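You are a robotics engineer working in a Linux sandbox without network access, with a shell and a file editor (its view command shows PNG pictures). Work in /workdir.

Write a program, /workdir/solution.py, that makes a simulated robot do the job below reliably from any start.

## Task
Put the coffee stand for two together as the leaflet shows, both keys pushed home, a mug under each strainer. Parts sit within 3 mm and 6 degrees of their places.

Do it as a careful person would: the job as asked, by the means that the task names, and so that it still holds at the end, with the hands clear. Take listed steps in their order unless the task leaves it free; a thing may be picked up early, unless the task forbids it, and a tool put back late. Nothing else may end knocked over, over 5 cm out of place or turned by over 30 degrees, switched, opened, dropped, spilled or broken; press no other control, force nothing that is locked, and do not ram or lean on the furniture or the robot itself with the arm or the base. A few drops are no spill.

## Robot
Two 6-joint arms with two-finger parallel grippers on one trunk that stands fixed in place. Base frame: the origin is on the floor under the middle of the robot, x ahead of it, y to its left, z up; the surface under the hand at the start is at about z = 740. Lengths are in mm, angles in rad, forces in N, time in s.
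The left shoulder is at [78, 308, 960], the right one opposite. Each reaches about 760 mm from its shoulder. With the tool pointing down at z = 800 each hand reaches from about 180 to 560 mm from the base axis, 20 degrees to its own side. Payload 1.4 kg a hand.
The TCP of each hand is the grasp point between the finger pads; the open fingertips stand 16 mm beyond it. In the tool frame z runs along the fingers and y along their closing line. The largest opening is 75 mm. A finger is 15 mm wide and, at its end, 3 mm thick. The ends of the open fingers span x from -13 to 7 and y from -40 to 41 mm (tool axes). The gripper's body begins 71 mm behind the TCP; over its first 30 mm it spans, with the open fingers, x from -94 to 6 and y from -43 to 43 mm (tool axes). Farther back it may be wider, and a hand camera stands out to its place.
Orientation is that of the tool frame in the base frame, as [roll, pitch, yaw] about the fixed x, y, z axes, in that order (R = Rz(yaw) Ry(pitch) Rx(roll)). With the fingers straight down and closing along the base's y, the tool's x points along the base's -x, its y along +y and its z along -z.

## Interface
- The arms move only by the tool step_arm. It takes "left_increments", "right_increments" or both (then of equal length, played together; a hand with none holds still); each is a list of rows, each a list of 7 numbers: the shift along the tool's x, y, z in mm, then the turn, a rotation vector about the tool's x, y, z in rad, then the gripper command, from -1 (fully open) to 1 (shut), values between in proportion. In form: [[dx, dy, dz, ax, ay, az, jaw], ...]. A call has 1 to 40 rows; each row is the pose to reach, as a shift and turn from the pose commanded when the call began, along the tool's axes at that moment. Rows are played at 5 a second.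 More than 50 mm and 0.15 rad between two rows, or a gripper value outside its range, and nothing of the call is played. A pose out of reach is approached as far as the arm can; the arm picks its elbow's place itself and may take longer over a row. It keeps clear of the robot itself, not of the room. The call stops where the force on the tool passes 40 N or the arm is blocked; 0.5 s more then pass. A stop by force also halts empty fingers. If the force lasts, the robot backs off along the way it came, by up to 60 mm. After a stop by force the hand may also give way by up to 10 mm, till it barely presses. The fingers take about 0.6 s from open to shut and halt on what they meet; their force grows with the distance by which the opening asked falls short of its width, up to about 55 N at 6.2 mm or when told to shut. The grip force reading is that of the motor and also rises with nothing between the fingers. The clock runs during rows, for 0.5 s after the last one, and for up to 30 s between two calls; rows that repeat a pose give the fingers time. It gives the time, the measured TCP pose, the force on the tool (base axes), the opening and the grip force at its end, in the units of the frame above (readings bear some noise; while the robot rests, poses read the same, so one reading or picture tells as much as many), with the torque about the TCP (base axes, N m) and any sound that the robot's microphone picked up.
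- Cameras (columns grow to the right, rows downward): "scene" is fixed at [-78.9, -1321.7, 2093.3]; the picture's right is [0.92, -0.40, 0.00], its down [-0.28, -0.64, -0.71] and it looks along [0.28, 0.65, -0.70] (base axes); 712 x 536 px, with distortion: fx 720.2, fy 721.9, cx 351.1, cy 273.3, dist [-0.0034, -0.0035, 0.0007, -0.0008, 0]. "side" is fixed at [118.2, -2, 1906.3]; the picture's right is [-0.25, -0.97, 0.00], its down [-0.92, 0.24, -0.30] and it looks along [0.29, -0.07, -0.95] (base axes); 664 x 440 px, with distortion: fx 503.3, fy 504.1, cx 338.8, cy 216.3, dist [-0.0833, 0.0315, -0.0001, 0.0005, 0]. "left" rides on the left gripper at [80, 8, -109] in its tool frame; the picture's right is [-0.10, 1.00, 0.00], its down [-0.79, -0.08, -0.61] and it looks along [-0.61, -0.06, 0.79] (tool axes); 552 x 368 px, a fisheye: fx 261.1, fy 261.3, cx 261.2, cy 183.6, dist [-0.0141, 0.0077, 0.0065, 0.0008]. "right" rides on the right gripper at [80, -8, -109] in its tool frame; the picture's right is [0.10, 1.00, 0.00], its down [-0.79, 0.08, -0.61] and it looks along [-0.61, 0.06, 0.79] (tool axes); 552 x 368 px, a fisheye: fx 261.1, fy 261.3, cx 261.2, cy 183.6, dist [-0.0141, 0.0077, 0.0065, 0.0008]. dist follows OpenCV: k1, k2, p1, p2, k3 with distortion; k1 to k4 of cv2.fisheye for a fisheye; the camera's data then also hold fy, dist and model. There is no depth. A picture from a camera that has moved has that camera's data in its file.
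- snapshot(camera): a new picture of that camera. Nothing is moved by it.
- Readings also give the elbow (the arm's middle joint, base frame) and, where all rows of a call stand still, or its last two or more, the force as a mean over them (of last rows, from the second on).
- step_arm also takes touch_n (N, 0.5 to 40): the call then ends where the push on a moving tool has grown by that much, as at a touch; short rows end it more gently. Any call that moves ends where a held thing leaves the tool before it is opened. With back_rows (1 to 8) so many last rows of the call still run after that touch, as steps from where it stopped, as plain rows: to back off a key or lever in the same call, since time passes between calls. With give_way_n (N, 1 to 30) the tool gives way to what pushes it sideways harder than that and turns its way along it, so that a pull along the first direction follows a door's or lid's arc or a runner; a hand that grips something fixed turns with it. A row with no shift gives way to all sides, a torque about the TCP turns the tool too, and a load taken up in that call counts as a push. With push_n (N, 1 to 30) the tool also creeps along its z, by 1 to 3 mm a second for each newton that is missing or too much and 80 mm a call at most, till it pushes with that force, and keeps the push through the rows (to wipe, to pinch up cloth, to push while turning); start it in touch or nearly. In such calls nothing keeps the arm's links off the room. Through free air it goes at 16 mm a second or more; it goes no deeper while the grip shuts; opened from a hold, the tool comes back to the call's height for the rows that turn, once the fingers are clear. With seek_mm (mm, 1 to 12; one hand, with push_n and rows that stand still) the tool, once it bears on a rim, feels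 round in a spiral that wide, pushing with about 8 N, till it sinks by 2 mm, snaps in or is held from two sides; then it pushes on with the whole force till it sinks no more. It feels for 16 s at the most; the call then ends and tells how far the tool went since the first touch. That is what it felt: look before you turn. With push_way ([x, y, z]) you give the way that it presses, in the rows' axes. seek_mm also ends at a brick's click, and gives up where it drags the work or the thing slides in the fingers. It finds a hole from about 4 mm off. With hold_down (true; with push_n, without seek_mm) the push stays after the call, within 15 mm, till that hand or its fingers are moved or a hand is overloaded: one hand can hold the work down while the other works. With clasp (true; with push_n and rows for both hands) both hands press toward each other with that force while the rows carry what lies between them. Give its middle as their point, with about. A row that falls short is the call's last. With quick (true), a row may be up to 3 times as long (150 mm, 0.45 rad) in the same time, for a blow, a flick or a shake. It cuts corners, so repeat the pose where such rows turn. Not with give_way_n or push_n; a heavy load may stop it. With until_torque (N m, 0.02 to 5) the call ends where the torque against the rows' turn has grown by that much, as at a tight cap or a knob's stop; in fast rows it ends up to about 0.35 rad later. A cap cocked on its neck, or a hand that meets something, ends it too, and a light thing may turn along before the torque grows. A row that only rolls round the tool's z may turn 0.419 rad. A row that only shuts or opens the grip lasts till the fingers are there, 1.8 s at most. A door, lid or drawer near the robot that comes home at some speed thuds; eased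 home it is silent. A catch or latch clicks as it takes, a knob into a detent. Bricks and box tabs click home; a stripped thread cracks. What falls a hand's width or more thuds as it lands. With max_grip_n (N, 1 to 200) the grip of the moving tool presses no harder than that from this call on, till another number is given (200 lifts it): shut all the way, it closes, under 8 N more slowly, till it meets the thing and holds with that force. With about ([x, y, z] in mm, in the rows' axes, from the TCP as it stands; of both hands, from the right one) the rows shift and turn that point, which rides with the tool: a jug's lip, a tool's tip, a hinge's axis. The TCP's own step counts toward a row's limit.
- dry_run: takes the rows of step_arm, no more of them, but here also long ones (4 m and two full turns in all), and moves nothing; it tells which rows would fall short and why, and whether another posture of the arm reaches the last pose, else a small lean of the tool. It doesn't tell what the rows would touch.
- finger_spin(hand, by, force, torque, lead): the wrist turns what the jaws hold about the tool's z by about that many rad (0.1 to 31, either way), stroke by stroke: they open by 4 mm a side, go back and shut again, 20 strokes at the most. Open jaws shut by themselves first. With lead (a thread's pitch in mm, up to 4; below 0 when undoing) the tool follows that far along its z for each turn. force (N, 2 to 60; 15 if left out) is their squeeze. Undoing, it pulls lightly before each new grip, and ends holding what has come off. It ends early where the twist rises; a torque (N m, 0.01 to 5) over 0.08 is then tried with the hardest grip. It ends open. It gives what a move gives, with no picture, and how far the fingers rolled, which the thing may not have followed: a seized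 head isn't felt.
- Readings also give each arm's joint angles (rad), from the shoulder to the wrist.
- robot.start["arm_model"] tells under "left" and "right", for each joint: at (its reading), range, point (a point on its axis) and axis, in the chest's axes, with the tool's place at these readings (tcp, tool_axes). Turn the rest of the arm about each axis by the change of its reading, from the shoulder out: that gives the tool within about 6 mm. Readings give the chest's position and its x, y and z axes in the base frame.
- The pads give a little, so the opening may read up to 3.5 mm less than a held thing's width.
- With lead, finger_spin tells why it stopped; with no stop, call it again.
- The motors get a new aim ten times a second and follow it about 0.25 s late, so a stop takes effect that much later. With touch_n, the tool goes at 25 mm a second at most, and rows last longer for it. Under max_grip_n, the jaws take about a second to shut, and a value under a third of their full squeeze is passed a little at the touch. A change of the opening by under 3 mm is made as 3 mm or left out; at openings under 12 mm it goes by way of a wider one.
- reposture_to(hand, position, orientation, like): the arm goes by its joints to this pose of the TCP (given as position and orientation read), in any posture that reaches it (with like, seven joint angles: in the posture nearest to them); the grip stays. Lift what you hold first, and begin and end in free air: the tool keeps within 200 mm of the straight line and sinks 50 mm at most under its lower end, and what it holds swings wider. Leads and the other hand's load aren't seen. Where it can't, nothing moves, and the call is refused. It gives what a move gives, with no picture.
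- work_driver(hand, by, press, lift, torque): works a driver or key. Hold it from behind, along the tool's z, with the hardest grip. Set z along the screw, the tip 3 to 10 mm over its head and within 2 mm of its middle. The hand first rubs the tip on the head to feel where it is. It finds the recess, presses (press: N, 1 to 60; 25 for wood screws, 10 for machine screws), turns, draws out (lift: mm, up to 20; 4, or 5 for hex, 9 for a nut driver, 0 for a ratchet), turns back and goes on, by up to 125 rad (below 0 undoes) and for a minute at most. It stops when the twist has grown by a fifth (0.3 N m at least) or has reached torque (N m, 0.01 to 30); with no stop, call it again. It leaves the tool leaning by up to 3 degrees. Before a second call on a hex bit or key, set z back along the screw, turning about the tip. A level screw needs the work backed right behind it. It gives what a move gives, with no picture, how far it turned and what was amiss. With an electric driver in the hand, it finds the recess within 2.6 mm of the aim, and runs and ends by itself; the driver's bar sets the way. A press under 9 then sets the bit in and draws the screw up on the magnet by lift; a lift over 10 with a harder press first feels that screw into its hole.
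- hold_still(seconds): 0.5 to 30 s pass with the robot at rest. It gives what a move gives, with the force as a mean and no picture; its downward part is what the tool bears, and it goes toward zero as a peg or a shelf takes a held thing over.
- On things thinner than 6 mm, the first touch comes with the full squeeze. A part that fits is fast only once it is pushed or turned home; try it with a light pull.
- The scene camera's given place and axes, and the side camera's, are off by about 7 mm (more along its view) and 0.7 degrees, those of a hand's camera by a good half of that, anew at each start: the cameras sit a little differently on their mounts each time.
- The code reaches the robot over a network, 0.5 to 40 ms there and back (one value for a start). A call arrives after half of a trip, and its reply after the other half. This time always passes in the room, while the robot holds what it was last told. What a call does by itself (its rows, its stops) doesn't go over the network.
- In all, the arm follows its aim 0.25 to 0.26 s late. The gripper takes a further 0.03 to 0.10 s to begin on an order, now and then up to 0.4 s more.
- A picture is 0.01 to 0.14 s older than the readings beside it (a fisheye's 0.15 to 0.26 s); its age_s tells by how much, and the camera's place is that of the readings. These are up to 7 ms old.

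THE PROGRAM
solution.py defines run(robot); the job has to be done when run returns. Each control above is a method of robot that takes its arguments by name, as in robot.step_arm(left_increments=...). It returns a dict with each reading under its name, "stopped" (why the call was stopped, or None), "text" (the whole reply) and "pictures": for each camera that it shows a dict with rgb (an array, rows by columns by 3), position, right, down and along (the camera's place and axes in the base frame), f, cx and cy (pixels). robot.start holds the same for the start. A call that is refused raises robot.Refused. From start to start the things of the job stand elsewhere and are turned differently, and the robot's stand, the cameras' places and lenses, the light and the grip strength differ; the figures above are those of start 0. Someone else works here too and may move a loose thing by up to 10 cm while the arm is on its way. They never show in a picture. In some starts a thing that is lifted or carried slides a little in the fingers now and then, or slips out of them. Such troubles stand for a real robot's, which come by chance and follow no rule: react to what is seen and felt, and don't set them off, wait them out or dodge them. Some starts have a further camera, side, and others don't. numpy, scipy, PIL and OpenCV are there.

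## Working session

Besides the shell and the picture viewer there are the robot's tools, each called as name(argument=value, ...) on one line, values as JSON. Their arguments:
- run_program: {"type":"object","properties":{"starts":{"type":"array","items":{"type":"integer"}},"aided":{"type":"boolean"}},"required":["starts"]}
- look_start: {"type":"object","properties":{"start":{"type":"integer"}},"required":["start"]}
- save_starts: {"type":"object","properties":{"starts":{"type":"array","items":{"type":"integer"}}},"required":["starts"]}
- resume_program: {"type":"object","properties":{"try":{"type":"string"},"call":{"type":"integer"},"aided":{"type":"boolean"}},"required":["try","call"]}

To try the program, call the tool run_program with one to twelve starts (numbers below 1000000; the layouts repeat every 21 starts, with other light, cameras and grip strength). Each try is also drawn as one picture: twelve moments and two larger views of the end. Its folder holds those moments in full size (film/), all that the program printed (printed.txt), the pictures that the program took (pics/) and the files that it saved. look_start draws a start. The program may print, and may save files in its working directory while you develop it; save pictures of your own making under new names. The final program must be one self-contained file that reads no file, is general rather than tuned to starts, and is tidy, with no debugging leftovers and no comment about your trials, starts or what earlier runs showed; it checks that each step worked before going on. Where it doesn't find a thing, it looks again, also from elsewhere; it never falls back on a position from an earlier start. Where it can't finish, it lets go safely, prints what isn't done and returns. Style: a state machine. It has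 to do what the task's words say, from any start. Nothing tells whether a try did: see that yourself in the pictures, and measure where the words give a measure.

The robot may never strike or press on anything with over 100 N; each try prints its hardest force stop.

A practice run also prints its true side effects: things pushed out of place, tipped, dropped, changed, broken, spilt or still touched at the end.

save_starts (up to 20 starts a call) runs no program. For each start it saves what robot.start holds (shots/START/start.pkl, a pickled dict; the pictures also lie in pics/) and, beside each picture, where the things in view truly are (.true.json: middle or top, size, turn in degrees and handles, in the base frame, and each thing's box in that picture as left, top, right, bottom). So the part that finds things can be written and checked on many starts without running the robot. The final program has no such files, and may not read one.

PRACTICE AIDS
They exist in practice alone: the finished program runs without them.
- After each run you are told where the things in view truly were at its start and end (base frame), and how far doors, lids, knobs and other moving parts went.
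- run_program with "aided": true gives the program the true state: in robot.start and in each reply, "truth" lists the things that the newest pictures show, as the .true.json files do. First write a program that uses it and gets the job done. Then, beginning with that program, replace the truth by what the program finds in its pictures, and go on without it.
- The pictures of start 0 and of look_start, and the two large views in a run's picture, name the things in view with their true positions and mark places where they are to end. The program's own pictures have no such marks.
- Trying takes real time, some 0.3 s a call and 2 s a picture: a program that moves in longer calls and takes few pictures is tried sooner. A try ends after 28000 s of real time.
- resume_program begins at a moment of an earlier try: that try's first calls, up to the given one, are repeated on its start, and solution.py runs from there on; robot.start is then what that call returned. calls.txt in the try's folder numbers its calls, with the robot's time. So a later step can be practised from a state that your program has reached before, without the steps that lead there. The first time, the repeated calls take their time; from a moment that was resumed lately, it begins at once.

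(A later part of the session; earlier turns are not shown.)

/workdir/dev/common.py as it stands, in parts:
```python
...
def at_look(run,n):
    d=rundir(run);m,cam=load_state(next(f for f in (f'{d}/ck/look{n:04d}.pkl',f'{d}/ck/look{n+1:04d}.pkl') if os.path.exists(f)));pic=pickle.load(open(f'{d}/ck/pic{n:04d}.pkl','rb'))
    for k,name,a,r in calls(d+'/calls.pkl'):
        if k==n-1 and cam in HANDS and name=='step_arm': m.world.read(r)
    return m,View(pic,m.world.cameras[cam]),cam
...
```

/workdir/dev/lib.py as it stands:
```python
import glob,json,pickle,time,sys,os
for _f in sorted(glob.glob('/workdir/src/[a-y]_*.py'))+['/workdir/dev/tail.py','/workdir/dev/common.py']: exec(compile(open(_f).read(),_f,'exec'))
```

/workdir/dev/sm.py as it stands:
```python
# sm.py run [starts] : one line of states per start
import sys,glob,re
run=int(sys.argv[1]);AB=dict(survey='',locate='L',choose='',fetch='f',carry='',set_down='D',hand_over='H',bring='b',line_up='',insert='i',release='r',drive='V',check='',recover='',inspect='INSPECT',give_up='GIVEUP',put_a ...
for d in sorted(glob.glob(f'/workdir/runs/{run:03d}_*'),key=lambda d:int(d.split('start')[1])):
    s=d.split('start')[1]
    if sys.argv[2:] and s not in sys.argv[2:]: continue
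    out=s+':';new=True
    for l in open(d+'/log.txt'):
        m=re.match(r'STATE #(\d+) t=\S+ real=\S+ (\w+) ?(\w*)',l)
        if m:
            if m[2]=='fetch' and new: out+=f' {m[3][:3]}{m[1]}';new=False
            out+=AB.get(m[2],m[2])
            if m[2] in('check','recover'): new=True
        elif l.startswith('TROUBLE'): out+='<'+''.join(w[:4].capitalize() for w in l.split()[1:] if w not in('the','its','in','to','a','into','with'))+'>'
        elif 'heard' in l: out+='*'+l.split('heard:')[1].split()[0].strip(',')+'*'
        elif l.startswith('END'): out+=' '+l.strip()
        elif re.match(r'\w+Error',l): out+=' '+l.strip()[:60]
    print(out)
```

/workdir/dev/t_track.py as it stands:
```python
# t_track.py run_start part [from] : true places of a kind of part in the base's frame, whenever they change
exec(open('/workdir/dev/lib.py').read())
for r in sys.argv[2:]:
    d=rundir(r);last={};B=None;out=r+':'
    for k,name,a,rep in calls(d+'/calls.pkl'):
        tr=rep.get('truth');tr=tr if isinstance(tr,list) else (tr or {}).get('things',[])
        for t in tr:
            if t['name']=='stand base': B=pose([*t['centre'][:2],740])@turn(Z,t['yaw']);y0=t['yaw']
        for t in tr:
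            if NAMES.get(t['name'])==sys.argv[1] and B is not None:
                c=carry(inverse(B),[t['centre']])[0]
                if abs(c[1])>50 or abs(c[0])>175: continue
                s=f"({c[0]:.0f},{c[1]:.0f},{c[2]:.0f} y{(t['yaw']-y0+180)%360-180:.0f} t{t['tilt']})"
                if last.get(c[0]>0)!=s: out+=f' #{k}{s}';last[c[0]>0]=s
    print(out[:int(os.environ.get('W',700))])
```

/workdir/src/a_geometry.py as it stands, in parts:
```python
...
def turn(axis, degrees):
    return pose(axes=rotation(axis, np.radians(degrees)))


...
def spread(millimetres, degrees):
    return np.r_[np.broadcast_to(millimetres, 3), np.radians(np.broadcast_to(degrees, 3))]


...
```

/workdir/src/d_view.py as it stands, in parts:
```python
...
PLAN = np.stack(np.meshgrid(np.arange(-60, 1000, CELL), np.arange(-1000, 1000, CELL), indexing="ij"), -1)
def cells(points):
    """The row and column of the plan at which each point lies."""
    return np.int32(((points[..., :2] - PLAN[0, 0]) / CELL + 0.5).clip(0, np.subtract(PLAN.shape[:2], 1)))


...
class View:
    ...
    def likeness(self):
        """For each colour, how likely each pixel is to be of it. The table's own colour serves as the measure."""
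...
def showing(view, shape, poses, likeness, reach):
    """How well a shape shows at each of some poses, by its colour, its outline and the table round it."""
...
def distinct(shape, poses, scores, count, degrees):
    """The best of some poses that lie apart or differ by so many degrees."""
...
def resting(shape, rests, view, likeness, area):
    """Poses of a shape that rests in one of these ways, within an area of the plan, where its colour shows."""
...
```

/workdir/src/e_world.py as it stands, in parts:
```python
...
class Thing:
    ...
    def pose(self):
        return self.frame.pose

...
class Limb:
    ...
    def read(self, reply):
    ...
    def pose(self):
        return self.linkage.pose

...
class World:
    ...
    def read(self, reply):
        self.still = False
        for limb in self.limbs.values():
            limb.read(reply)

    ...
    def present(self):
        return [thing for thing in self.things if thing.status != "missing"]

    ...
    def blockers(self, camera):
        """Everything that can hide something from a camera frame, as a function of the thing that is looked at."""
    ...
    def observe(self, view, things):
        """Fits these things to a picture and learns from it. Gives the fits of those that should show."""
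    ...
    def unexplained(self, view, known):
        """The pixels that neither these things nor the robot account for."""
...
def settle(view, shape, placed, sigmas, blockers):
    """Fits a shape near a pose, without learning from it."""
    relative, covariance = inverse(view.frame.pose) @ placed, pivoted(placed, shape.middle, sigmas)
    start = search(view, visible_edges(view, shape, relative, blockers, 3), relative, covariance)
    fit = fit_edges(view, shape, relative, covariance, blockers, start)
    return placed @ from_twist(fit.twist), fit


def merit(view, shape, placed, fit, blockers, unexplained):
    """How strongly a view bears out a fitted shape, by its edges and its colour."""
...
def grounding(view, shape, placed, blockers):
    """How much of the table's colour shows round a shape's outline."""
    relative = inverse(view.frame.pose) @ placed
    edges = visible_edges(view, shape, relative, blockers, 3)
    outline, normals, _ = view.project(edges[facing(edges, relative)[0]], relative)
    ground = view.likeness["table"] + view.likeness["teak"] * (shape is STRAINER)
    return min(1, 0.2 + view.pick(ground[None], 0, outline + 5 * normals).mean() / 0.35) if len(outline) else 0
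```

```bash
cd /workdir && cat dev/lg.sh; W=170 dev/lg.sh 22_1 1170 1330 | head -70
```

```text
#!/bin/bash
# lg.sh run_start from to [all]
d=$(ls -d /workdir/runs/$(printf %03d ${1%_*})_start${1#*_}); awk -v a=$2 -v b=$3 -v all=$4 '{ if (match($0,/#[0-9]+/)) n=substr($0,RSTART+1,RLENGTH-1)+0; if (n>=a && n<=b && (all || $0 !~ /^  #/)) print }' $d/log.txt | sed -E 's/ +/ /g; s/\[ /[/g; s/ \]/]/g' | cut -c1-${W:-200}
LOOK #1174 right 3.0s boa:0.75/373 bas:0.63/163 mug:0.77/150 pos:0.68/136 mug:0.76/131 pos:0.76/98 dis:0.79/62 str:0.64/61 dis:0.83/45 cre:0.88/32 key:0.77/24 lea:0.66/13
 strainer held in base [54.6 -1.6 149.5 -1.6 -0.3 0.3] sd [1.4 1.32 0.62 0.45 0.84 0.5] off grasp [0.2 0.2 -1.4 -0.9 -1.9 -0.4]
 TRUTH [54. -23. 197.] yaw 0.0 tilt 0 est-truth [0.5 0.2 -1.9] base [445.0, 50.0] -90.0
LOOK #1175 left 3.0s str:0.86/136 boa:0.68/61 cre:0.59/60 lea:0.43/54 pos:0.59/28 key:0.45/18 | 
 strainer held in base [56.1 -0.4 150.9 -0.6 -0.7 -0.2] sd [0.92 0.57 0.37 0.33 0.57 0.43] off grasp [0.1 0.2 -1.2 -1.2 -0.9 -0.2]
 TRUTH [54. -23. 197.] yaw 0.0 tilt 0 est-truth [1.5 0.6 -0.8] base [445.0, 50.0] -90.0
STATE #1175 t=1383 real=1643 release strainer
!! None | right joints allow a turn about the tool's z of: [1.222, -2.967]
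STATE #1182 t=1390 real=1649 check strainer
LOOK #1184 right 1.7s boa:0.72/333 bas:0.71/134 mug:0.77/125 str:0.77/119 mug:0.78/111 pos:0.67/106 pos:0.77/88 dis:0.71/50 cre:0.85/44 dis:0.85/37 str:0.87/34 lea:0.51/2
 strainer fitted in base [54.3 -0.1 152.1 0. 0.1 0.4] sd [0.79 1.02 0.43 0.35 0.45 0.54]
 TRUTH [54. -23. 197.] yaw 0.0 tilt 0 est-truth [0.5 0.4 0.2] base [445.0, 50.0] -90.0
!! None | right joints allow a turn about the tool's z of: [3.665, -0.524]
LOOK #1191 right 1.5s boa:0.72/255 str:0.82/212 cre:0.68/70 pos:0.79/46 bas:0.91/34 key:0.62/34 pos:0.77/23 key:0.60/18 | 
 strainer fitted in base [53.9 0.5 152. 0.1 0.1 0.7] sd [0.65 0.48 0.3 0.3 0.39 0.39]
 TRUTH [54. -23. 197.] yaw 0.0 tilt 0 est-truth [0.3 1. 0.1] base [445.0, 50.0] -90.0
STATE #1191 t=1405 real=1660 choose strainer
LOOK #1194 side 0.9s lea:0.82/191 boa:0.75/179 bas:0.81/93 str:0.94/59 str:0.89/50 mug:0.75/24 cre:0.83/23 pos:0.66/15 pos:0.83/12 | 
 strainer fitted in base [53.9 0.6 152. 0.1 0.1 0.7] sd [0.63 0.47 0.29 0.29 0.38 0.37]
 TRUTH [54. -23. 197.] yaw 0.0 tilt 0 est-truth [0.2 1. 0.1] base [445.0, 50.0] -90.0
PLAN strainer 0.7s right w14 tcp[-3.1 -72.4 88.6] z[0.49 -0.17 -0.85] > stop [407.4 -380.7 767.1] cost 6.2
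STATE #1194 t=1413 real=1666 fetch strainer
!! None | right joints allow a turn about the tool's z of: [2.094, -2.269]
LOOK #1199 right 1.6s str:0.71/154 lea:0.58/84 | 
 strainer loose in base [424.6 61.5 26.3 0.1 1.1 90.3] sd [0.85 0.43 0.25 0.15 0.22 0.22]
 TRUTH [449. 63. 72.] yaw 90.0 tilt 0 est-truth [-1.3 -0.8 -0.9] base [445.0, 50.0] -90.0
!! None | right joints allow a turn about the tool's z of: [3.84, -0.175]
STATE #1218 t=1436 real=1686 carry strainer
LOOK #1220 right 1.8s lea:0.65/79 str:0.71/66 | 
 strainer held in base [424.9 61.5 110.6 0.8 1. 90.5] sd [3.95 2.12 2.2 1.09 2.37 1.04] off grasp [-1.3 -0.2 -0.4 -0.3 0.2 0.5]
 TRUTH [450. 63. 156.] yaw 90.0 tilt 0 est-truth [-1.7 -1.2 -0.8] base [445.0, 50.0] -90.0
PLAN strainer 0.3s right w14 tcp[-3. -71. 88.8] z[0.49 -0.18 -0.85] > stop [407.4 -380.7 767.1] cost 5.2
STATE #1220 t=1437 real=1688 set_down strainer
LOOK #1223 right 1.9s bas:0.67/95 str:0.74/68 pos:0.54/31 | 
 strainer held in base [427. -29. 121.3 1. 1. 15.1] sd [4.56 2.23 2.27 1.04 2.89 1.02] off grasp [-1.5 0.3 -0.5 0.5 0.5 0.3]
 TRUTH [434. -53. 165.] yaw 15.0 tilt 0 est-truth [-0.2 1.6 0.9] base [445.0, 50.0] -90.0
!! stopped in row 1 (right hand): the held thing left the tool; the commanded pose is now the measured one | right joints allow a turn about the tool's z of: [2.269, -1.9
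TROUBLE the strainer has left the fingers
STATE #1231 t=1449 real=1701 recover strainer
STATE #1231 t=1449 real=1701 choose strainer
LOOK #1233 side 1.6s lea:0.84/191 boa:0.75/180 bas:0.80/93 str:0.94/59 mug:0.77/24 cre:0.85/23 pos:0.73/15 pos:0.81/12 | 
LOOK #1234 scene 2.7s lea:0.76/251 boa:0.76/200 bas:0.72/134 str:0.89/68 pos:0.77/51 mug:0.75/42 mug:0.82/42 pos:0.68/29 cre:0.80/28 dis:0.67/16 key:0.60/14 dis:0.67/14 k
STATE #1234 t=1452 real=1707 locate strainer
!! None | right joints allow a turn about the tool's z of: [1.92, -2.269]
LOOK #1238 right 5.1s lea:0.64/159 | 
LOOK #1241 right 3.1s | 
LOOK #1246 left 3.5s boa:0.70/388 str:0.85/133 cre:0.64/94 mug:0.74/90 bas:0.75/76 lea:0.61/69 dis:0.81/59 mug:0.58/12 key:0.74/15 | strainer:missing>loose
 strainer loose in base [709.9 297.7 80.1 -135.9 -105.8 8.8] sd [8.31 8.55 2.64 2.76 2.63 4.83]
 TRUTH [433. -56. 72.] yaw 23.0 tilt 0 est-truth [248.2 361. -32.6] base [445.0, 50.0] -90.0
LOOK #1251 right 3.5s str:0.13/129 lea:0.71/22 | strainer:loose>missing
LOOK #1254 right 4.0s | 
LOOK #1259 left 3.0s bas:0.61/168 lea:0.64/118 pos:0.65/71 dis:0.79/53 mug:0.78/14 | 
LOOK #1263 right 4.2s | 
LOOK #1267 left 4.2s lea:0.70/270 bas:0.72/67 | strainer:missing>loose
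 strainer loose in base [407.5 37.4 80. -82.6 -154.3 12.8] sd [8.17 8.24 2.55 2.53 2.33 5.09]
 TRUTH [433. -56. 72.] yaw 23.0 tilt 0 est-truth [-50.2 77. -32.7] base [445.0, 50.0] -90.0
LOOK #1271 right 1.5s | 
 strainer loose in base [407.5 37.4 80. -82.6 -154.3 12.8] sd [8.17 8.24 2.55 2.53 2.33 5.09]
 TRUTH [433. -56. 72.] yaw 23.0 tilt 0 est-truth [-50.2 77. -32.7] base [445.0, 50.0] -90.0
LOOK #1274 right 1.4s | 
 strainer loose in base [407.5 37.4 80. -82.6 -154.3 12.8] sd [8.17 8.24 2.55 2.53 2.33 5.09]
 TRUTH [433. -56. 72.] yaw 23.0 tilt 0 est-truth [-50.2 77. -32.7] base [445.0, 50.0] -90.0
LOOK #1277 right 1.5s | 
 strainer loose in base [407.5 37.4 80. -82.6 -154.3 12.8] sd [8.17 8.24 2.55 2.53 2.33 5.09]
 TRUTH [433. -56. 72.] yaw 23.0 tilt 0 est-truth [-50.2 77. -32.7] base [445.0, 50.0] -90.0
LOOK #1282 left 3.4s boa:0.69/253 bas:0.67/224 str:0.80/139 mug:0.74/140 mug:0.73/113 pos:0.73/98 cre:0.67/97 dis:0.77/54 dis:0.73/38 key:0.78/23 lea:0.21/13 | strainer:m
 strainer loose in base [647.1 6.8 82.1 -60. -148.9 11.7] sd [35.45 36.68 3.79 4.87 4.85 6.24]
 TRUTH [433. -56. 72.] yaw 23.0 tilt 0 est-truth [183.6 46.2 -26.4] base [445.0, 50.0] -90.0
LOOK #1287 right 2.0s | 
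 strainer loose in base [647.1 6.8 82.1 -60. -148.9 11.7] sd [35.45 36.68 3.79 4.87 4.85 6.24]
```

```bash
cd /workdir && export OMP_NUM_THREADS=1; python3 dev/t_track.py strainer 22_1 | cut -c1-400 | tail -12; python3 dev/t_track.py strainer 22_27 | cut -c1-600 | tail -12
```

```text
22_1: #1110(59,-24,289 y-1 t1) #1111(56,-26,276 y-1 t0) #1112(56,-26,278 y-1 t0) #1116(56,-27,278 y-1 t0) #1117(56,-27,278 y-2 t0) #1120(56,-27,270 y-1 t0) #1121(55,-29,266 y-1 t0) #1122(55,-29,256 y-1 t0) #1123(54,-30,253 y0 t0) #1124(55,-30,246 y0 t1) #1128(54,-30,239 y0 t1) #1129(55,-29,232 y0 t1) #1130(56,-28,228 y0 t0) #1131(56,-27,222 y0 t0) #1132(58,-26,219 y-1 t1) #1133(58,-26,212 y-1 t1) 
22_27: #1130(-51,-28,285 y-3 t4) #1131(-51,-27,281 y-3 t4) #1138(-52,-28,274 y-3 t4) #1139(-50,-28,266 y-4 t3) #1140(-51,-28,258 y-4 t2) #1141(-50,-29,250 y-5 t2) #1142(-51,-28,243 y-5 t1) #1145(-50,-29,243 y-5 t1) #1146(-50,-28,238 y-5 t1) #1147(-52,-28,231 y-4 t0) #1148(-52,-28,228 y-4 t0) #1149(-51,-28,222 y-4 t1) #1150(-51,-27,219 y-4 t1) #1151(-52,-27,211 y-3 t1) #1152(-53,-25,209 y-3 t1) #1153(-54,-24,204 y-3 t0) #1154(-53,-25,201 y-3 t1) #1155(-53,-23,200 y-3 t1) #1156(-53,-23,198 y-3 t1) #1161(-54,-24,197 y-3 t0) #1166(-53,-26,202 y-2 t0) #1167(-52,-27,212 y-2 t0) #1168(-52,-27,221 y-2
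```

```bash
cd /workdir && export OMP_NUM_THREADS=1; cat dev/zoom.py; python3 dev/zoom.py 2 700 22_1:1223,1238,1241,1254; W=200 dev/lg.sh 22_1 1223 1232 all
```

```text
# zoom.py cols size run:n[,n][:part] ... -> tmp/a.png ; refits with the current code
exec(open('/workdir/dev/lib.py').read())
cols,S=int(sys.argv[1]),int(sys.argv[2]);ims=[]
for a in sys.argv[3:]:
    r,ns,*nm=a.split(':')
    for n in ns.split(','):
        m,v,cam=at_look(r,int(n));w=m.world
        fits=w.observe(v,[t for t in w.present() if t.shape.clear])
        p=max([t for t in fits if t.name==nm[0]],key=lambda t:fits[t].points) if nm else m.part
        C=inverse(v.frame.pose);e=visible_edges(v,p.shape,C@p.pose,w.blockers(v.frame)(p),3);u,nr,_=v.project(e,C@p.pose)
        off,fd=v.nearest_edges(u,nr,1.0)
        c=(u.max(0)+u.min(0))/2;h=np.ptp(u,axis=0).max()/2+12;k=S/(2*h)
        M=np.array([[k,0,S/2-k*c[0]],[0,k,S/2-k*c[1]]])
        im=cv2.warpAffine(np.ascontiguousarray((255*(v.rgb/np.percentile(v.rgb,98)).clip(0,1)**.6).astype('uint8')[...,::-1]),M,(S,S),flags=cv2.INTER_CUBIC)
        if not os.environ.get('RAW'):
          for x,f in zip(u,fd): cv2.circle(im,tuple(np.round((M@np.r_[x,1])*16).astype(int)),16,(0,255,0) if f>.45 else (255,0,255),-1,cv2.LINE_AA,4)
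        cv2.putText(im,f'{r}:{n} q{fits[p].quality:.2f}' if p in fits else 'nofit',(4,16),0,.55,(0,255,255),1);ims.append(im)
sheet(ims,cols)
LOOK #1223 right 1.9s bas:0.67/95 str:0.74/68 pos:0.54/31 | 
 strainer held in base [427. -29. 121.3 1. 1. 15.1] sd [4.56 2.23 2.27 1.04 2.89 1.02] off grasp [-1.5 0.3 -0.5 0.5 0.5 0.3]
 TRUTH [434. -53. 165.] yaw 15.0 tilt 0 est-truth [-0.2 1.6 0.9] base [445.0, 50.0] -90.0
 #1224 1444.3 r n2 d[0.9 8. 6.1] p[342.5 -390.3 944.1] F[-1. -1.3 -0.2] g12.8 59.7 
 #1225 1445.0 r n1 d[-1.6 5.5 8.6] p[342.4 -390. 933.3] F[-1.2 0. 1.2] g12.8 60.5 
 #1226 1445.7 r n1 d[-2.1 5.3 8.6] p[342.9 -390.3 923.3] F[0.2 0.3 1.3] g12.8 60.1 
 #1227 1446.5 r n1 d[-1.9 5.7 8.8] p[342.6 -390.4 912.9] F[1.9 -0.7 0.6] g12.8 60.0 
 #1228 1447.2 r n1 d[-2.3 5.8 8.8] p[344. -390.1 902.1] F[-1.2 0.1 0.8] g12.8 60.2 
 #1229 1447.9 r n1 d[-1.4 5.8 8.7] p[343.5 -390.8 892.2] F[4.9 0.9 0.3] g12.8 60.0 
 #1230 1448.6 r n1 d[-2. 6.3 8.7] p[343.3 -390.2 881.2] F[1.1 0.7 -0.4] g14.2 0.0 
 #1231 1449.3 r n1 d[-2.1 5.7 8.6] p[343.8 -389.8 873.6] F[-1.1 0.3 2.6] g0.0 45.9 
!! stopped in row 1 (right hand): the held thing left the tool; the commanded pose is now the measured one | right joints allow a turn about the tool's z of: [2.269, -1.92] stopped in row 1 (right han
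TROUBLE the strainer has left the fingers
STATE #1231 t=1449 real=1701 recover strainer
STATE #1231 t=1449 real=1701 choose strainer
 #1232 1452.4 r n13 d[179.6 -119.1 -61.3] p[202. -483.5 1019.3] F[-0.1 2.4 -2.6] g0.0 46.0 
```

```bash
cd /workdir && export OMP_NUM_THREADS=1; cat dev/lib.py; python3 - <<'E'
import cv2,numpy as np
ims=[cv2.resize(cv2.imread(f'/workdir/runs/022_start1/ov/{n:04d}.jpg'),(690,460)) for n in (1233,1238,1241,1254)]
cv2.imwrite('/workdir/tmp/a.png',np.vstack([np.hstack(ims[:2]),np.hstack(ims[2:])]))
E
```

```text
import glob,json,pickle,time,sys,os
for _f in sorted(glob.glob('/workdir/src/[a-y]_*.py'))+['/workdir/dev/tail.py','/workdir/dev/common.py']: exec(compile(open(_f).read(),_f,'exec'))
```

View /workdir/tmp/a.png

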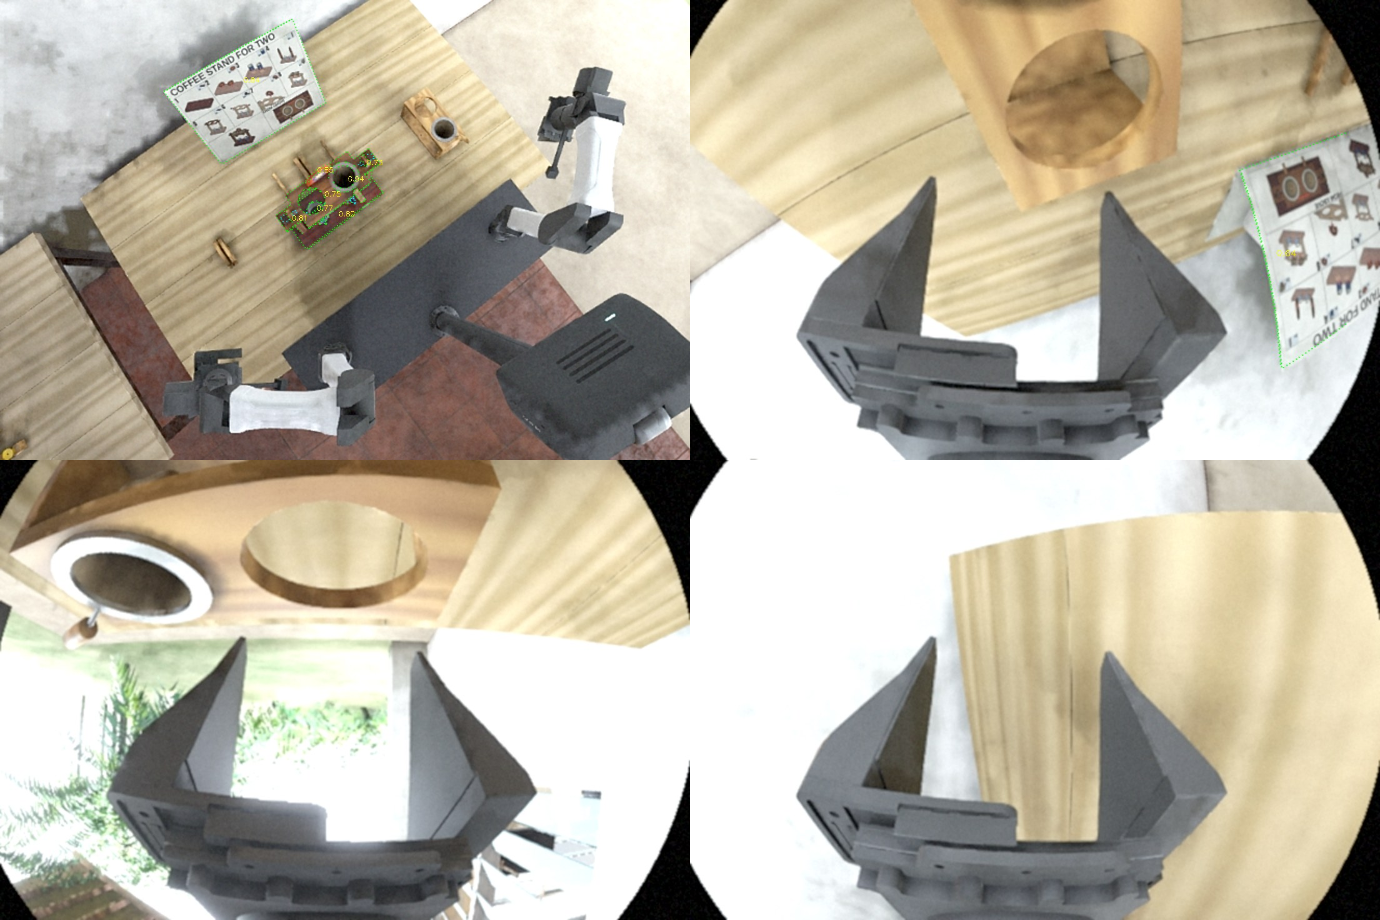

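```bash
cd /workdir && export OMP_NUM_THREADS=1; cat dev/common.py; cat dev/t_spot.py; sed -n '/^def resting/,$p' src/d_view.py; grep -n "RACK\|HOLDER" -A3 src/b_shapes.py
```

```text
import glob,json,pickle,time,sys,os
np.set_printoptions(precision=2, suppress=True, linewidth=170)
NAMES={'stand base':'base','top board':'board','wooden key':'key','painted crest':'crest','drip dish':'dish','blue enamel mug':'mug','strainer cone':'strainer','stand post':'post'}
SH=dict(base=BASE,board=BOARD,key=KEY,crest=CREST,dish=DISH,mug=MUG,strainer=STRAINER,post=POST)
def truthpose(t):
    k=NAMES[t['name']];c=np.array(t['centre'],float);R=turn(Z,t['yaw'])
    if k=='post' and t['tilt']>45: R=R@turn(Y,-90);return k,pose(c)@R@shift(z=-117)
    p=(pose(c)@R@pose(-np.array({'mug':[11,0,0],'strainer':[0,-22,0]}.get(k,[0,0,0]))));p[2,3]=t['foot_top_z'][0]
    return k,p
def truth(i):
    th={}
    for f in glob.glob(f'/workdir/shots/{i}/pics/*.true.json'):
        for t in json.load(open(f))['things']: th[(t['name'],tuple(t['centre']))]=t
    out=[truthpose(t) for k,t in sorted(th.items()) if k[0] in NAMES]
    if 'base' not in dict(out):
        c=dict(out)['crest'];out.append(('base',c@shift(-85,-380,-4)@turn(Z,-90)))
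    return out
def bright(rgb,sc=2): return cv2.resize(np.ascontiguousarray((255*(rgb/230).clip(0,1)**.7).astype('uint8')[...,::-1]),None,fx=sc,fy=sc,interpolation=cv2.INTER_CUBIC)
def overlay(world,view,fits,sc=2,things=None):
    im=bright(view.rgb,sc);bl=world.blockers(view.frame);C=inverse(view.frame.pose)
    for t in things or fits:
        e=visible_edges(view,t.shape,C@t.pose,bl(t),3);u=view.pixels(carry(C@t.pose,e.points));f=fits.get(t);col=(255,255,0) if f is None else (0,255,0) if f.quality>GOOD_FIT else (255,0,255)
        for a in u: cv2.circle(im,tuple(np.round(((a+.5)*sc-.5)*16).astype(int)),7,col,-1,cv2.LINE_AA,4)
        if f and len(u): cv2.putText(im,f'{f.quality:.2f}',tuple((u.mean(0)*sc).astype(int)),0,.45,(0,255,255),1)
    return im
def sheet(ims,cols,f='/workdir/tmp/a.png'):
    ims=[cv2.resize(i,ims[0].shape[1::-1]) for i in ims]
    while len(ims)%cols: ims.append(ims[0]*0)
    cv2.imwrite(f,np.vstack([np.hstack(ims[i:i+cols]) for i in range(0,len(ims),cols)]))
def deg(t): return np.r_[t[:3],np.degrees(t[3:])]
def true_world(i):
    w,B=_true_world(i);fill(w.used,loft(*[t.points for t in w.present()]),1);return w,B
def _true_world(i):
    s=pickle.load(open(f'/workdir/shots/{i}/start.pkl','rb'));w=World(s);tr=truth(i);B=dict(tr)['base']
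    def add(k,sh,M,st='loose'): t=w.add(k,sh);t.put(st,M,spread(.3,.1));return t
    for k,M in tr: add(k,SH[k],M,'fixed' if k=='base' else 'loose')
    add('battens',BATTENS,B,'fixed');add('leaflet',LEAFLET,B@shift(0,280,0),'fixed')
    a,b=[t.pose for t in w.named('strainer')];add('rack',RACK,pose((a[:3,3]+b[:3,3])/2-[0,0,27],a[:3,:3]),'fixed')
    add('holder',HOLDER,dict(tr)['crest']@shift(z=-4),'fixed')
    q=carry(inverse(B),np.c_[PLAN.reshape(-1,2),np.zeros(PLAN.size//2)]);w.table=((abs(q[:,0])<700)&(q[:,1]>-350)&(q[:,1]<500)).reshape(PLAN.shape[:2]).astype('uint8')
    return w,B
def tooltxt(w,hand,T):
    a,r=w.limbs[hand].linkage.reach(T);return f'p{np.degrees(np.arccos(-T[2,2])):.0f}r{r:.2f}'
def ballname(b,n):
    nf=len(FINGER_BALLS)
    return 'fing%.0f'%FINGER_BALLS[b,2] if b<nf else 'palm' if b<nf+12 else 'motor' if b<nf+15 else 'stalk' if b<nf+19 else 'cam' if b==nf+19 else 'upper' if b<n-10 else 'fore' if b<n-3 else 'wrist'
def why(w,p,placed,way,top=4,things=None,G=None):
    G=G or p.kind.grasps;things=things or [t for t in w.present() if t is not p];sc=Scene(things);out=[]
    for hand in HANDS:
        L=w.limbs[hand].linkage;st=[(0,0),(1,0),(.4,0)]
        T=np.array([pose(s*np.array(way,float))@placed@G.tools@shift(z=-b) for s,b in st]);A,R=L.reach(T)
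        ok=np.flatnonzero(R.min(0)>0.05)
        if not len(ok): print('   ',hand,'no IK, best room %.2f'%R.min(0).max(),R[:,R.min(0).argmax()]);continue
        Bs=np.array([place_balls(L.stance,arm_balls(hand,A[k,ok],hand_balls(hand,(G.widths if s else G.openings)[ok]))) for k,(s,b) in enumerate(st)])
        C=sc.clearance(Bs);C[...,:len(FINGER_BALLS)]-=1.5;C[...,len(FINGER_BALLS):]-=6
        for j in np.argsort(-C.min((0,2)))[:top]:
            k,b=np.unravel_index(C[:,j].argmin(),C[:,j].shape);ball=Bs[k,j,b]
            d={t.name:t.shape.distance(carry(inverse(t.pose),ball[None,:3]))[0] for t in things};d['table']=ball[2]-TABLE;d['trunk']=TRUNK.distance(ball[None,:3])[0]
            print('   ',hand,len(ok),'w%.0f'%G.widths[ok[j]],'tcp',G.tools[ok[j],:3,3].round(),'z',T[0,ok[j],:3,2].round(2),'J',np.degrees(A[0,ok[j]]).round(),'room %.2f'%R[:,ok[j]].min(),'clear %.1f'%C[k,j,b],st[k],ballname(b,C.shape[-1]),min(d,key=d.get))
def advance(w,B,upto):
    for name,seats in STEPS:
        if name==upto: return B@seats
        if name in os.environ.get('SKIP',''): continue
        for p,s in zip(w.named(name),B@seats): p.put('fitted',s,spread(.3,.1))
def calls(f):
    f=open(f,'rb')
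    while True:
        try: yield pickle.load(f)
        except EOFError: return
def rundir(a):
    r=str(a).split('_');return glob.glob(f'/workdir/runs/{int(r[0]):03d}_start{r[1] if len(r)>1 else "*"}')[0]
def at_look(run,n):
    d=rundir(run);m,cam=load_state(next(f for f in (f'{d}/ck/look{n:04d}.pkl',f'{d}/ck/look{n+1:04d}.pkl') if os.path.exists(f)));pic=pickle.load(open(f'{d}/ck/pic{n:04d}.pkl','rb'))
    for k,name,a,r in calls(d+'/calls.pkl'):
        if k==n-1 and cam in HANDS and name=='step_arm': m.world.read(r)
    return m,View(pic,m.world.cameras[cam]),cam
Thing.searches=0;Thing.leads=[]
# t_spot.py run_start name x y : what the detector makes of the thing there in every look that shows the place
exec(open('/workdir/dev/lib.py').read())
r,name,x,y=sys.argv[1],sys.argv[2],float(sys.argv[3]),float(sys.argv[4]);ims=[];V=np.zeros(PLAN.shape[:2])
for f in sorted(glob.glob(rundir(r)+'/ck/pic*.pkl'))[int(os.environ.get('FROM',0)):int(os.environ.get('TO',60))]:
    n=int(f[-8:-4]);m,v,cam=at_look(r,n);w=m.world
    u=v.pixels(carry(inverse(v.frame.pose),[(x,y,750)]))
    if not v.shows(u)[0]: continue
    w.observe(v,[t for t in w.present() if t.shape.clear]);w.votes=V;w.map_table(v)
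    t=next((t for t in w.named(name) if t.status=='missing'),None)
    if t is None: continue
    shape=t.shape;bl=w.blockers(v.frame)(t);mask=w.unexplained(v,[o for o in w.present() if o is not t]);lk=v.likeness[shape.colour]*mask
    poses=resting(shape,t.rests,v,lk,w.table);sc=showing(v,shape,poses,lk,5)
    out=[]
    for p in distinct(shape,poses,sc,8,100):
        p,fit=settle(v,shape,p,spread((5,5,.4),(.2,.2,6)),bl)
        if length(p[:2,3]-(x,y))<30: out.append(f'q{fit.quality:.2f} g{grounding(v,shape,p,bl):.2f} m{merit(v,shape,p,fit,bl,mask):.2f}')
    print(n,cam,u[0].round(),'dist %.0f'%length(v.frame.pose[:3,3]-(x,y,750)),'table',w.table[tuple(cells(np.array([x,y,0.])))],out)
    c=u[0];h=50;k=3;M=np.array([[k,0,k*h-k*c[0]],[0,k,k*h-k*c[1]]])
    a=cv2.warpAffine(bright(v.rgb,1),M,(2*k*h,2*k*h));b=cv2.warpAffine(np.uint8(255*lk),M,(2*k*h,2*k*h))
    cv2.putText(a,str(n),(4,16),0,.55,(0,255,255),1);ims+=[a,cv2.cvtColor(b,cv2.COLOR_GRAY2BGR)]
sheet(ims[:24],6)
def resting(shape, rests, view, likeness, area):
    """Poses of a shape that rests in one of these ways, within an area of the plan, where its colour shows."""
    stride = 1 + (shape.radius > 100) + (shape.radius > 200)
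    too_wide, poses = np.ones([int(np.median(np.ptp(shape.solids[0], axis=0)) / CELL) + 5] * 2), []
    for rest in rests:
        middle = carry(rest, shape.body).mean(0)
        weight = cv2.morphologyEx(view.from_above(likeness, TABLE + middle[Z]), cv2.MORPH_TOPHAT, too_wide)
        weight = (cv2.GaussianBlur(weight, (0, 0), shape.radius / 3 / CELL) * area)[::stride, ::stride].ravel()
        count = min(1500 // len(rests), (weight > 0.06).sum())
        spots = PLAN[::stride, ::stride].reshape(-1, 2)[np.argsort(-weight)[:count]]
        turned = turn(Z, np.arange(0, 360, 6 if stride > 1 else 15)) @ shift(*-middle[:2]) @ rest
        poses.append(flat(shift(*spots.T, TABLE)[:, None] @ turned))
    return np.concatenate(poses)


def leaning(shape, seeds, view, likeness):
    """Poses near some seeds, at any tilt and clear of the table, that show best; they climb side by side."""
    middle, each = pose(shape.middle), 3000 // len(seeds)
    for width, reach in ((1, 9), (0.6, 7), (0.35, 5), (0.2, 3)):
        centred, draws = np.repeat(seeds @ middle, each, 0), RANDOM.normal(size=(len(seeds) * each, 7)) * width
        draws[::each] = 0
        steps = 6 * draws[:, :3] + 10 * draws[:, 6:] * unit((centred - view.frame.pose)[:, :3, 3])
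        turns = Rotation.from_rotvec(draws[:, 3:6] * min(0.45, 20 / shape.radius)).as_matrix()
        poses = pose(steps) @ centred @ pose(axes=turns) @ inverse(middle)
        heights = carry(poses, shape.corners)[..., Z].min(1) - TABLE
        poses = shift(z=-heights.clip(None, 0)) @ poses
        scores = (showing(view, shape, poses, likeness, reach) - 0.004 * heights.clip(0)).reshape(-1, each)
        seeds = poses[np.arange(len(seeds)) * each + scores.argmax(1)]
    return distinct(shape, seeds, scores.max(1), 8, 40)
198:RACK = Shape(
199-    "table", [], [Bore(circle(37, 97, side * 47.5), (0, 0, -12)) for side in SIDES],
200-    [box((-98, 98), (-47, 47), (85, 97)), box((-98, -86), (-47, 47), (0, 85)), box((86, 98), (-47, 47), (0, 85))])
201:HOLDER = Shape("table", [], [], [box((-45, 45), (5, 15), (0, 20)), box((-45, 45), (-15, -5), (0, 20)),
202-                                 box((-56, 56), (-15, 15), (0, 3.5))])
203-BATTENS = Shape("table", [], [], [box(x, (105, 205), (0, 10.5)) for x in ((-105, -95), (-18, 18), (95, 105))])
204-LEAFLET = Shape("white", [carry(shift(z=4.5) @ turn(X, 59), box((-210, 210), (0, 297), (-2, 0)))])
```

```bash
cd /workdir && export OMP_NUM_THREADS=1; cat > tmp/t9.py <<'E'
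exec(open('/workdir/dev/lib.py').read())
for n in (1233,1234,1241):
    m,v,cam=at_look('22_1',n);w=m.world;w.votes=np.zeros(PLAN.shape[:2])
    w.observe(v,[t for t in w.present() if t.shape.clear])
    t=m.part;shape=t.shape;bl=w.blockers(v.frame)(t);mask=w.unexplained(v,[o for o in w.present() if o is not t]);lk=v.likeness[shape.colour]*mask
    print(n,t.status,len(t.rests),[h[:3,3] for h in t.hints], w.table[tuple(cells(np.array([410,-381,0.])))])
    poses=resting(shape,t.rests,v,lk,w.table);sc=showing(v,shape,poses,lk,5)
    for p in distinct(shape,poses,sc,8,100):
        p,fit=settle(v,shape,p,spread((5,5,.4),(.2,.2,6)),bl)
        print('  ',p[:3,3],p[2,2].round(2),f'q{fit.quality:.2f} g{grounding(v,shape,p,bl):.2f} m{merit(v,shape,p,fit,bl,mask):.2f}')
    p=pose((409.5,-381,767))@turn(Z,-67)
    print('true score',showing(v,shape,p[None],lk,5),sc.max())
    p,fit=settle(v,shape,p,spread((5,5,.4),(.2,.2,6)),bl)
    print('  true',p[:3,3],p[2,2].round(2),f'q{fit.quality:.2f} g{grounding(v,shape,p,bl):.2f} m{merit(v,shape,p,fit,bl,mask):.2f}')
E
python3 tmp/t9.py; cat tmp/dryA.txt tmp/dryB.txt | cut -c1-420 | grep -n "\[" 
```

```text
1233 missing 4 [array([ 502.41, -380.27,  766.71]), array([442.65, 100.65, 892.51])] 1
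   [ 822.46 -577.17  754.42] 0.36 q0.07 g0.97 m0.06
   [ 824.35 -577.92  754.43] 0.36 q0.12 g0.99 m0.10
   [ 802.47 -576.18  754.43] 0.36 q0.18 g0.97 m0.17
   [ 776.8  -577.14  754.43] 0.36 q0.11 g1.00 m0.11
   [ 787.53 -580.49  754.42] 0.36 q0.17 g0.96 m0.16
   [ 766.15 -564.91  754.37] 0.36 q0.09 g0.52 m0.09
   [ 716.81 -627.72  766.96] 1.0 q0.24 g1.00 m0.24
   [ 731.78 -585.7   754.44] 0.36 q0.10 g0.35 m0.10
true score [2.09] 1.7562942955425402
  true [ 406.29 -379.04  766.99] 1.0 q0.83 g1.00 m0.83
1234 missing 4 [array([ 502.41, -380.27,  766.71]), array([442.65, 100.65, 892.51])] 1
   [ 452.2  -470.32  820.58] -0.99 q0.59 g1.00 m0.40
   [ 435.39 -488.83  820.58] -0.99 q0.59 g1.00 m0.31
   [ 428.88 -470.68  820.59] -0.99 q0.00 g1.00 m0.00
   [ 448.99 -468.27  820.56] -0.99 q0.51 g1.00 m0.23
   [866.26 348.19 754.42] 0.36 q0.43 g1.00 m0.30
   [ 400.96 -390.36  754.45] 0.36 q0.00 g1.00 m0.00
   [849.26 351.37 754.4 ] 0.36 q0.37 g0.70 m0.21
   [900.74 347.33 754.39] 0.36 q0.50 g0.62 m0.18
true score [2.42] 2.498665747168063
  true [ 407.63 -379.41  766.98] 1.0 q0.85 g1.00 m0.85
1241 missing 4 [array([ 502.41, -380.27,  766.71]), array([442.65, 100.65, 892.51])] 1
   [ 193.1  -578.24  820.59] -0.99 q0.00 g0.00 m0.00
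   [ 211.1  -596.24  820.59] -0.99 q0.00 g0.71 m0.00
   [ 184.68 -595.12  820.59] -0.99 q0.00 g1.00 m0.00
   [ 242.78 -591.02  820.49] -0.99 q0.30 g0.37 m0.00
   [ 180.38 -545.27  820.59] -0.99 q0.00 g1.00 m0.00
   [ 239.64 -627.85  820.57] -0.99 q0.31 g1.00 m0.10
   [ 268.24 -632.9   820.59] -0.99 q0.00 g1.00 m0.00
   [ 185.09 -492.57  820.59] -0.99 q0.00 g0.42 m0.00
true score [1.93] 1.8751510777071139
  true [ 406.47 -377.93  767.4 ] 1.0 q0.83 g1.00 m0.83
```

```bash
cd /workdir && export OMP_NUM_THREADS=1; python3 dev/t_track.py strainer 22_27 | tr ' ' '\n' | tr '\n' ' ' | sed 's/#/\n#/g' | tail -32 | tr '\n' ' '; echo; python3 dev/sm.py 22 27; cat tmp/dryA.txt tmp/dryB.txt | cut -c1-420 | awk '{print $1,$2,$3,$NF}' | tr '\n' ';'
```

```text
22_27:  #1130(-51,-28,285 y-3 t4)  #1131(-51,-27,281 y-3 t4)  #1138(-52,-28,274 y-3 t4)  #1139(-50,-28,266 y-4 t3)  #1140(-51,-28,258 y-4 t2)  #1141(-50,-29,250 y-5 t2)  #1142(-51,-28,243 y-5 t1)  #1145(-50,-29,243 y-5 t1)  #1146(-50,-28,238 y-5 t1)  #1147(-52,-28,231 y-4 t0)  #1148(-52,-28,228 y-4 t0)  #1149(-51,-28,222 y-4 t1)  #1150(-51,-27,219 y-4 t1)  #1151(-52,-27,211 y-3 t1)  #1152(-53,-25,209 y-3 t1)  #1153(-54,-24,204 y-3 t0)  #1154(-53,-25,201 y-3 t1)  #1155(-53,-23,200 y-3 t1)  #1156(-53,-23,198 y-3 t1)  #1161(-54,-24,197 y-3 t0)  #1166(-53,-26,202 y-2 t0)  #1167(-52,-27,212 y-2 t0)  #1168(-52,-27,221 y-2 t1)  #1169(-52,-28,229 y-2 t0)  #1170(-53,-29,237 y-2 t0)  #1171(-54,-28,243 y-1 t0)  #1175(-54,-28,241 
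27:L dis40fbir dis94fb<DishHasLeftFing>L dis120fbir mug175fbir mug249fbir pos329fbiiir pos464fDfb<PostHasLeftFing>L pos546fDfbir boa665fbir key735fbirV key824fDfbirVINSPECTreopenreopenreopen cre979fbir str1046fDfbiir str1207fDfbiirINSPECTreopenreopen END real=1908
0 85s 730c |;1 50s 702c |;2 39s 687c |;3 42s 724c |;4 62s 705c |;10 76s 686c |;11 50s 657c |;12 38s 678c |;13 35s 647c |;14 51s 681c |;
```

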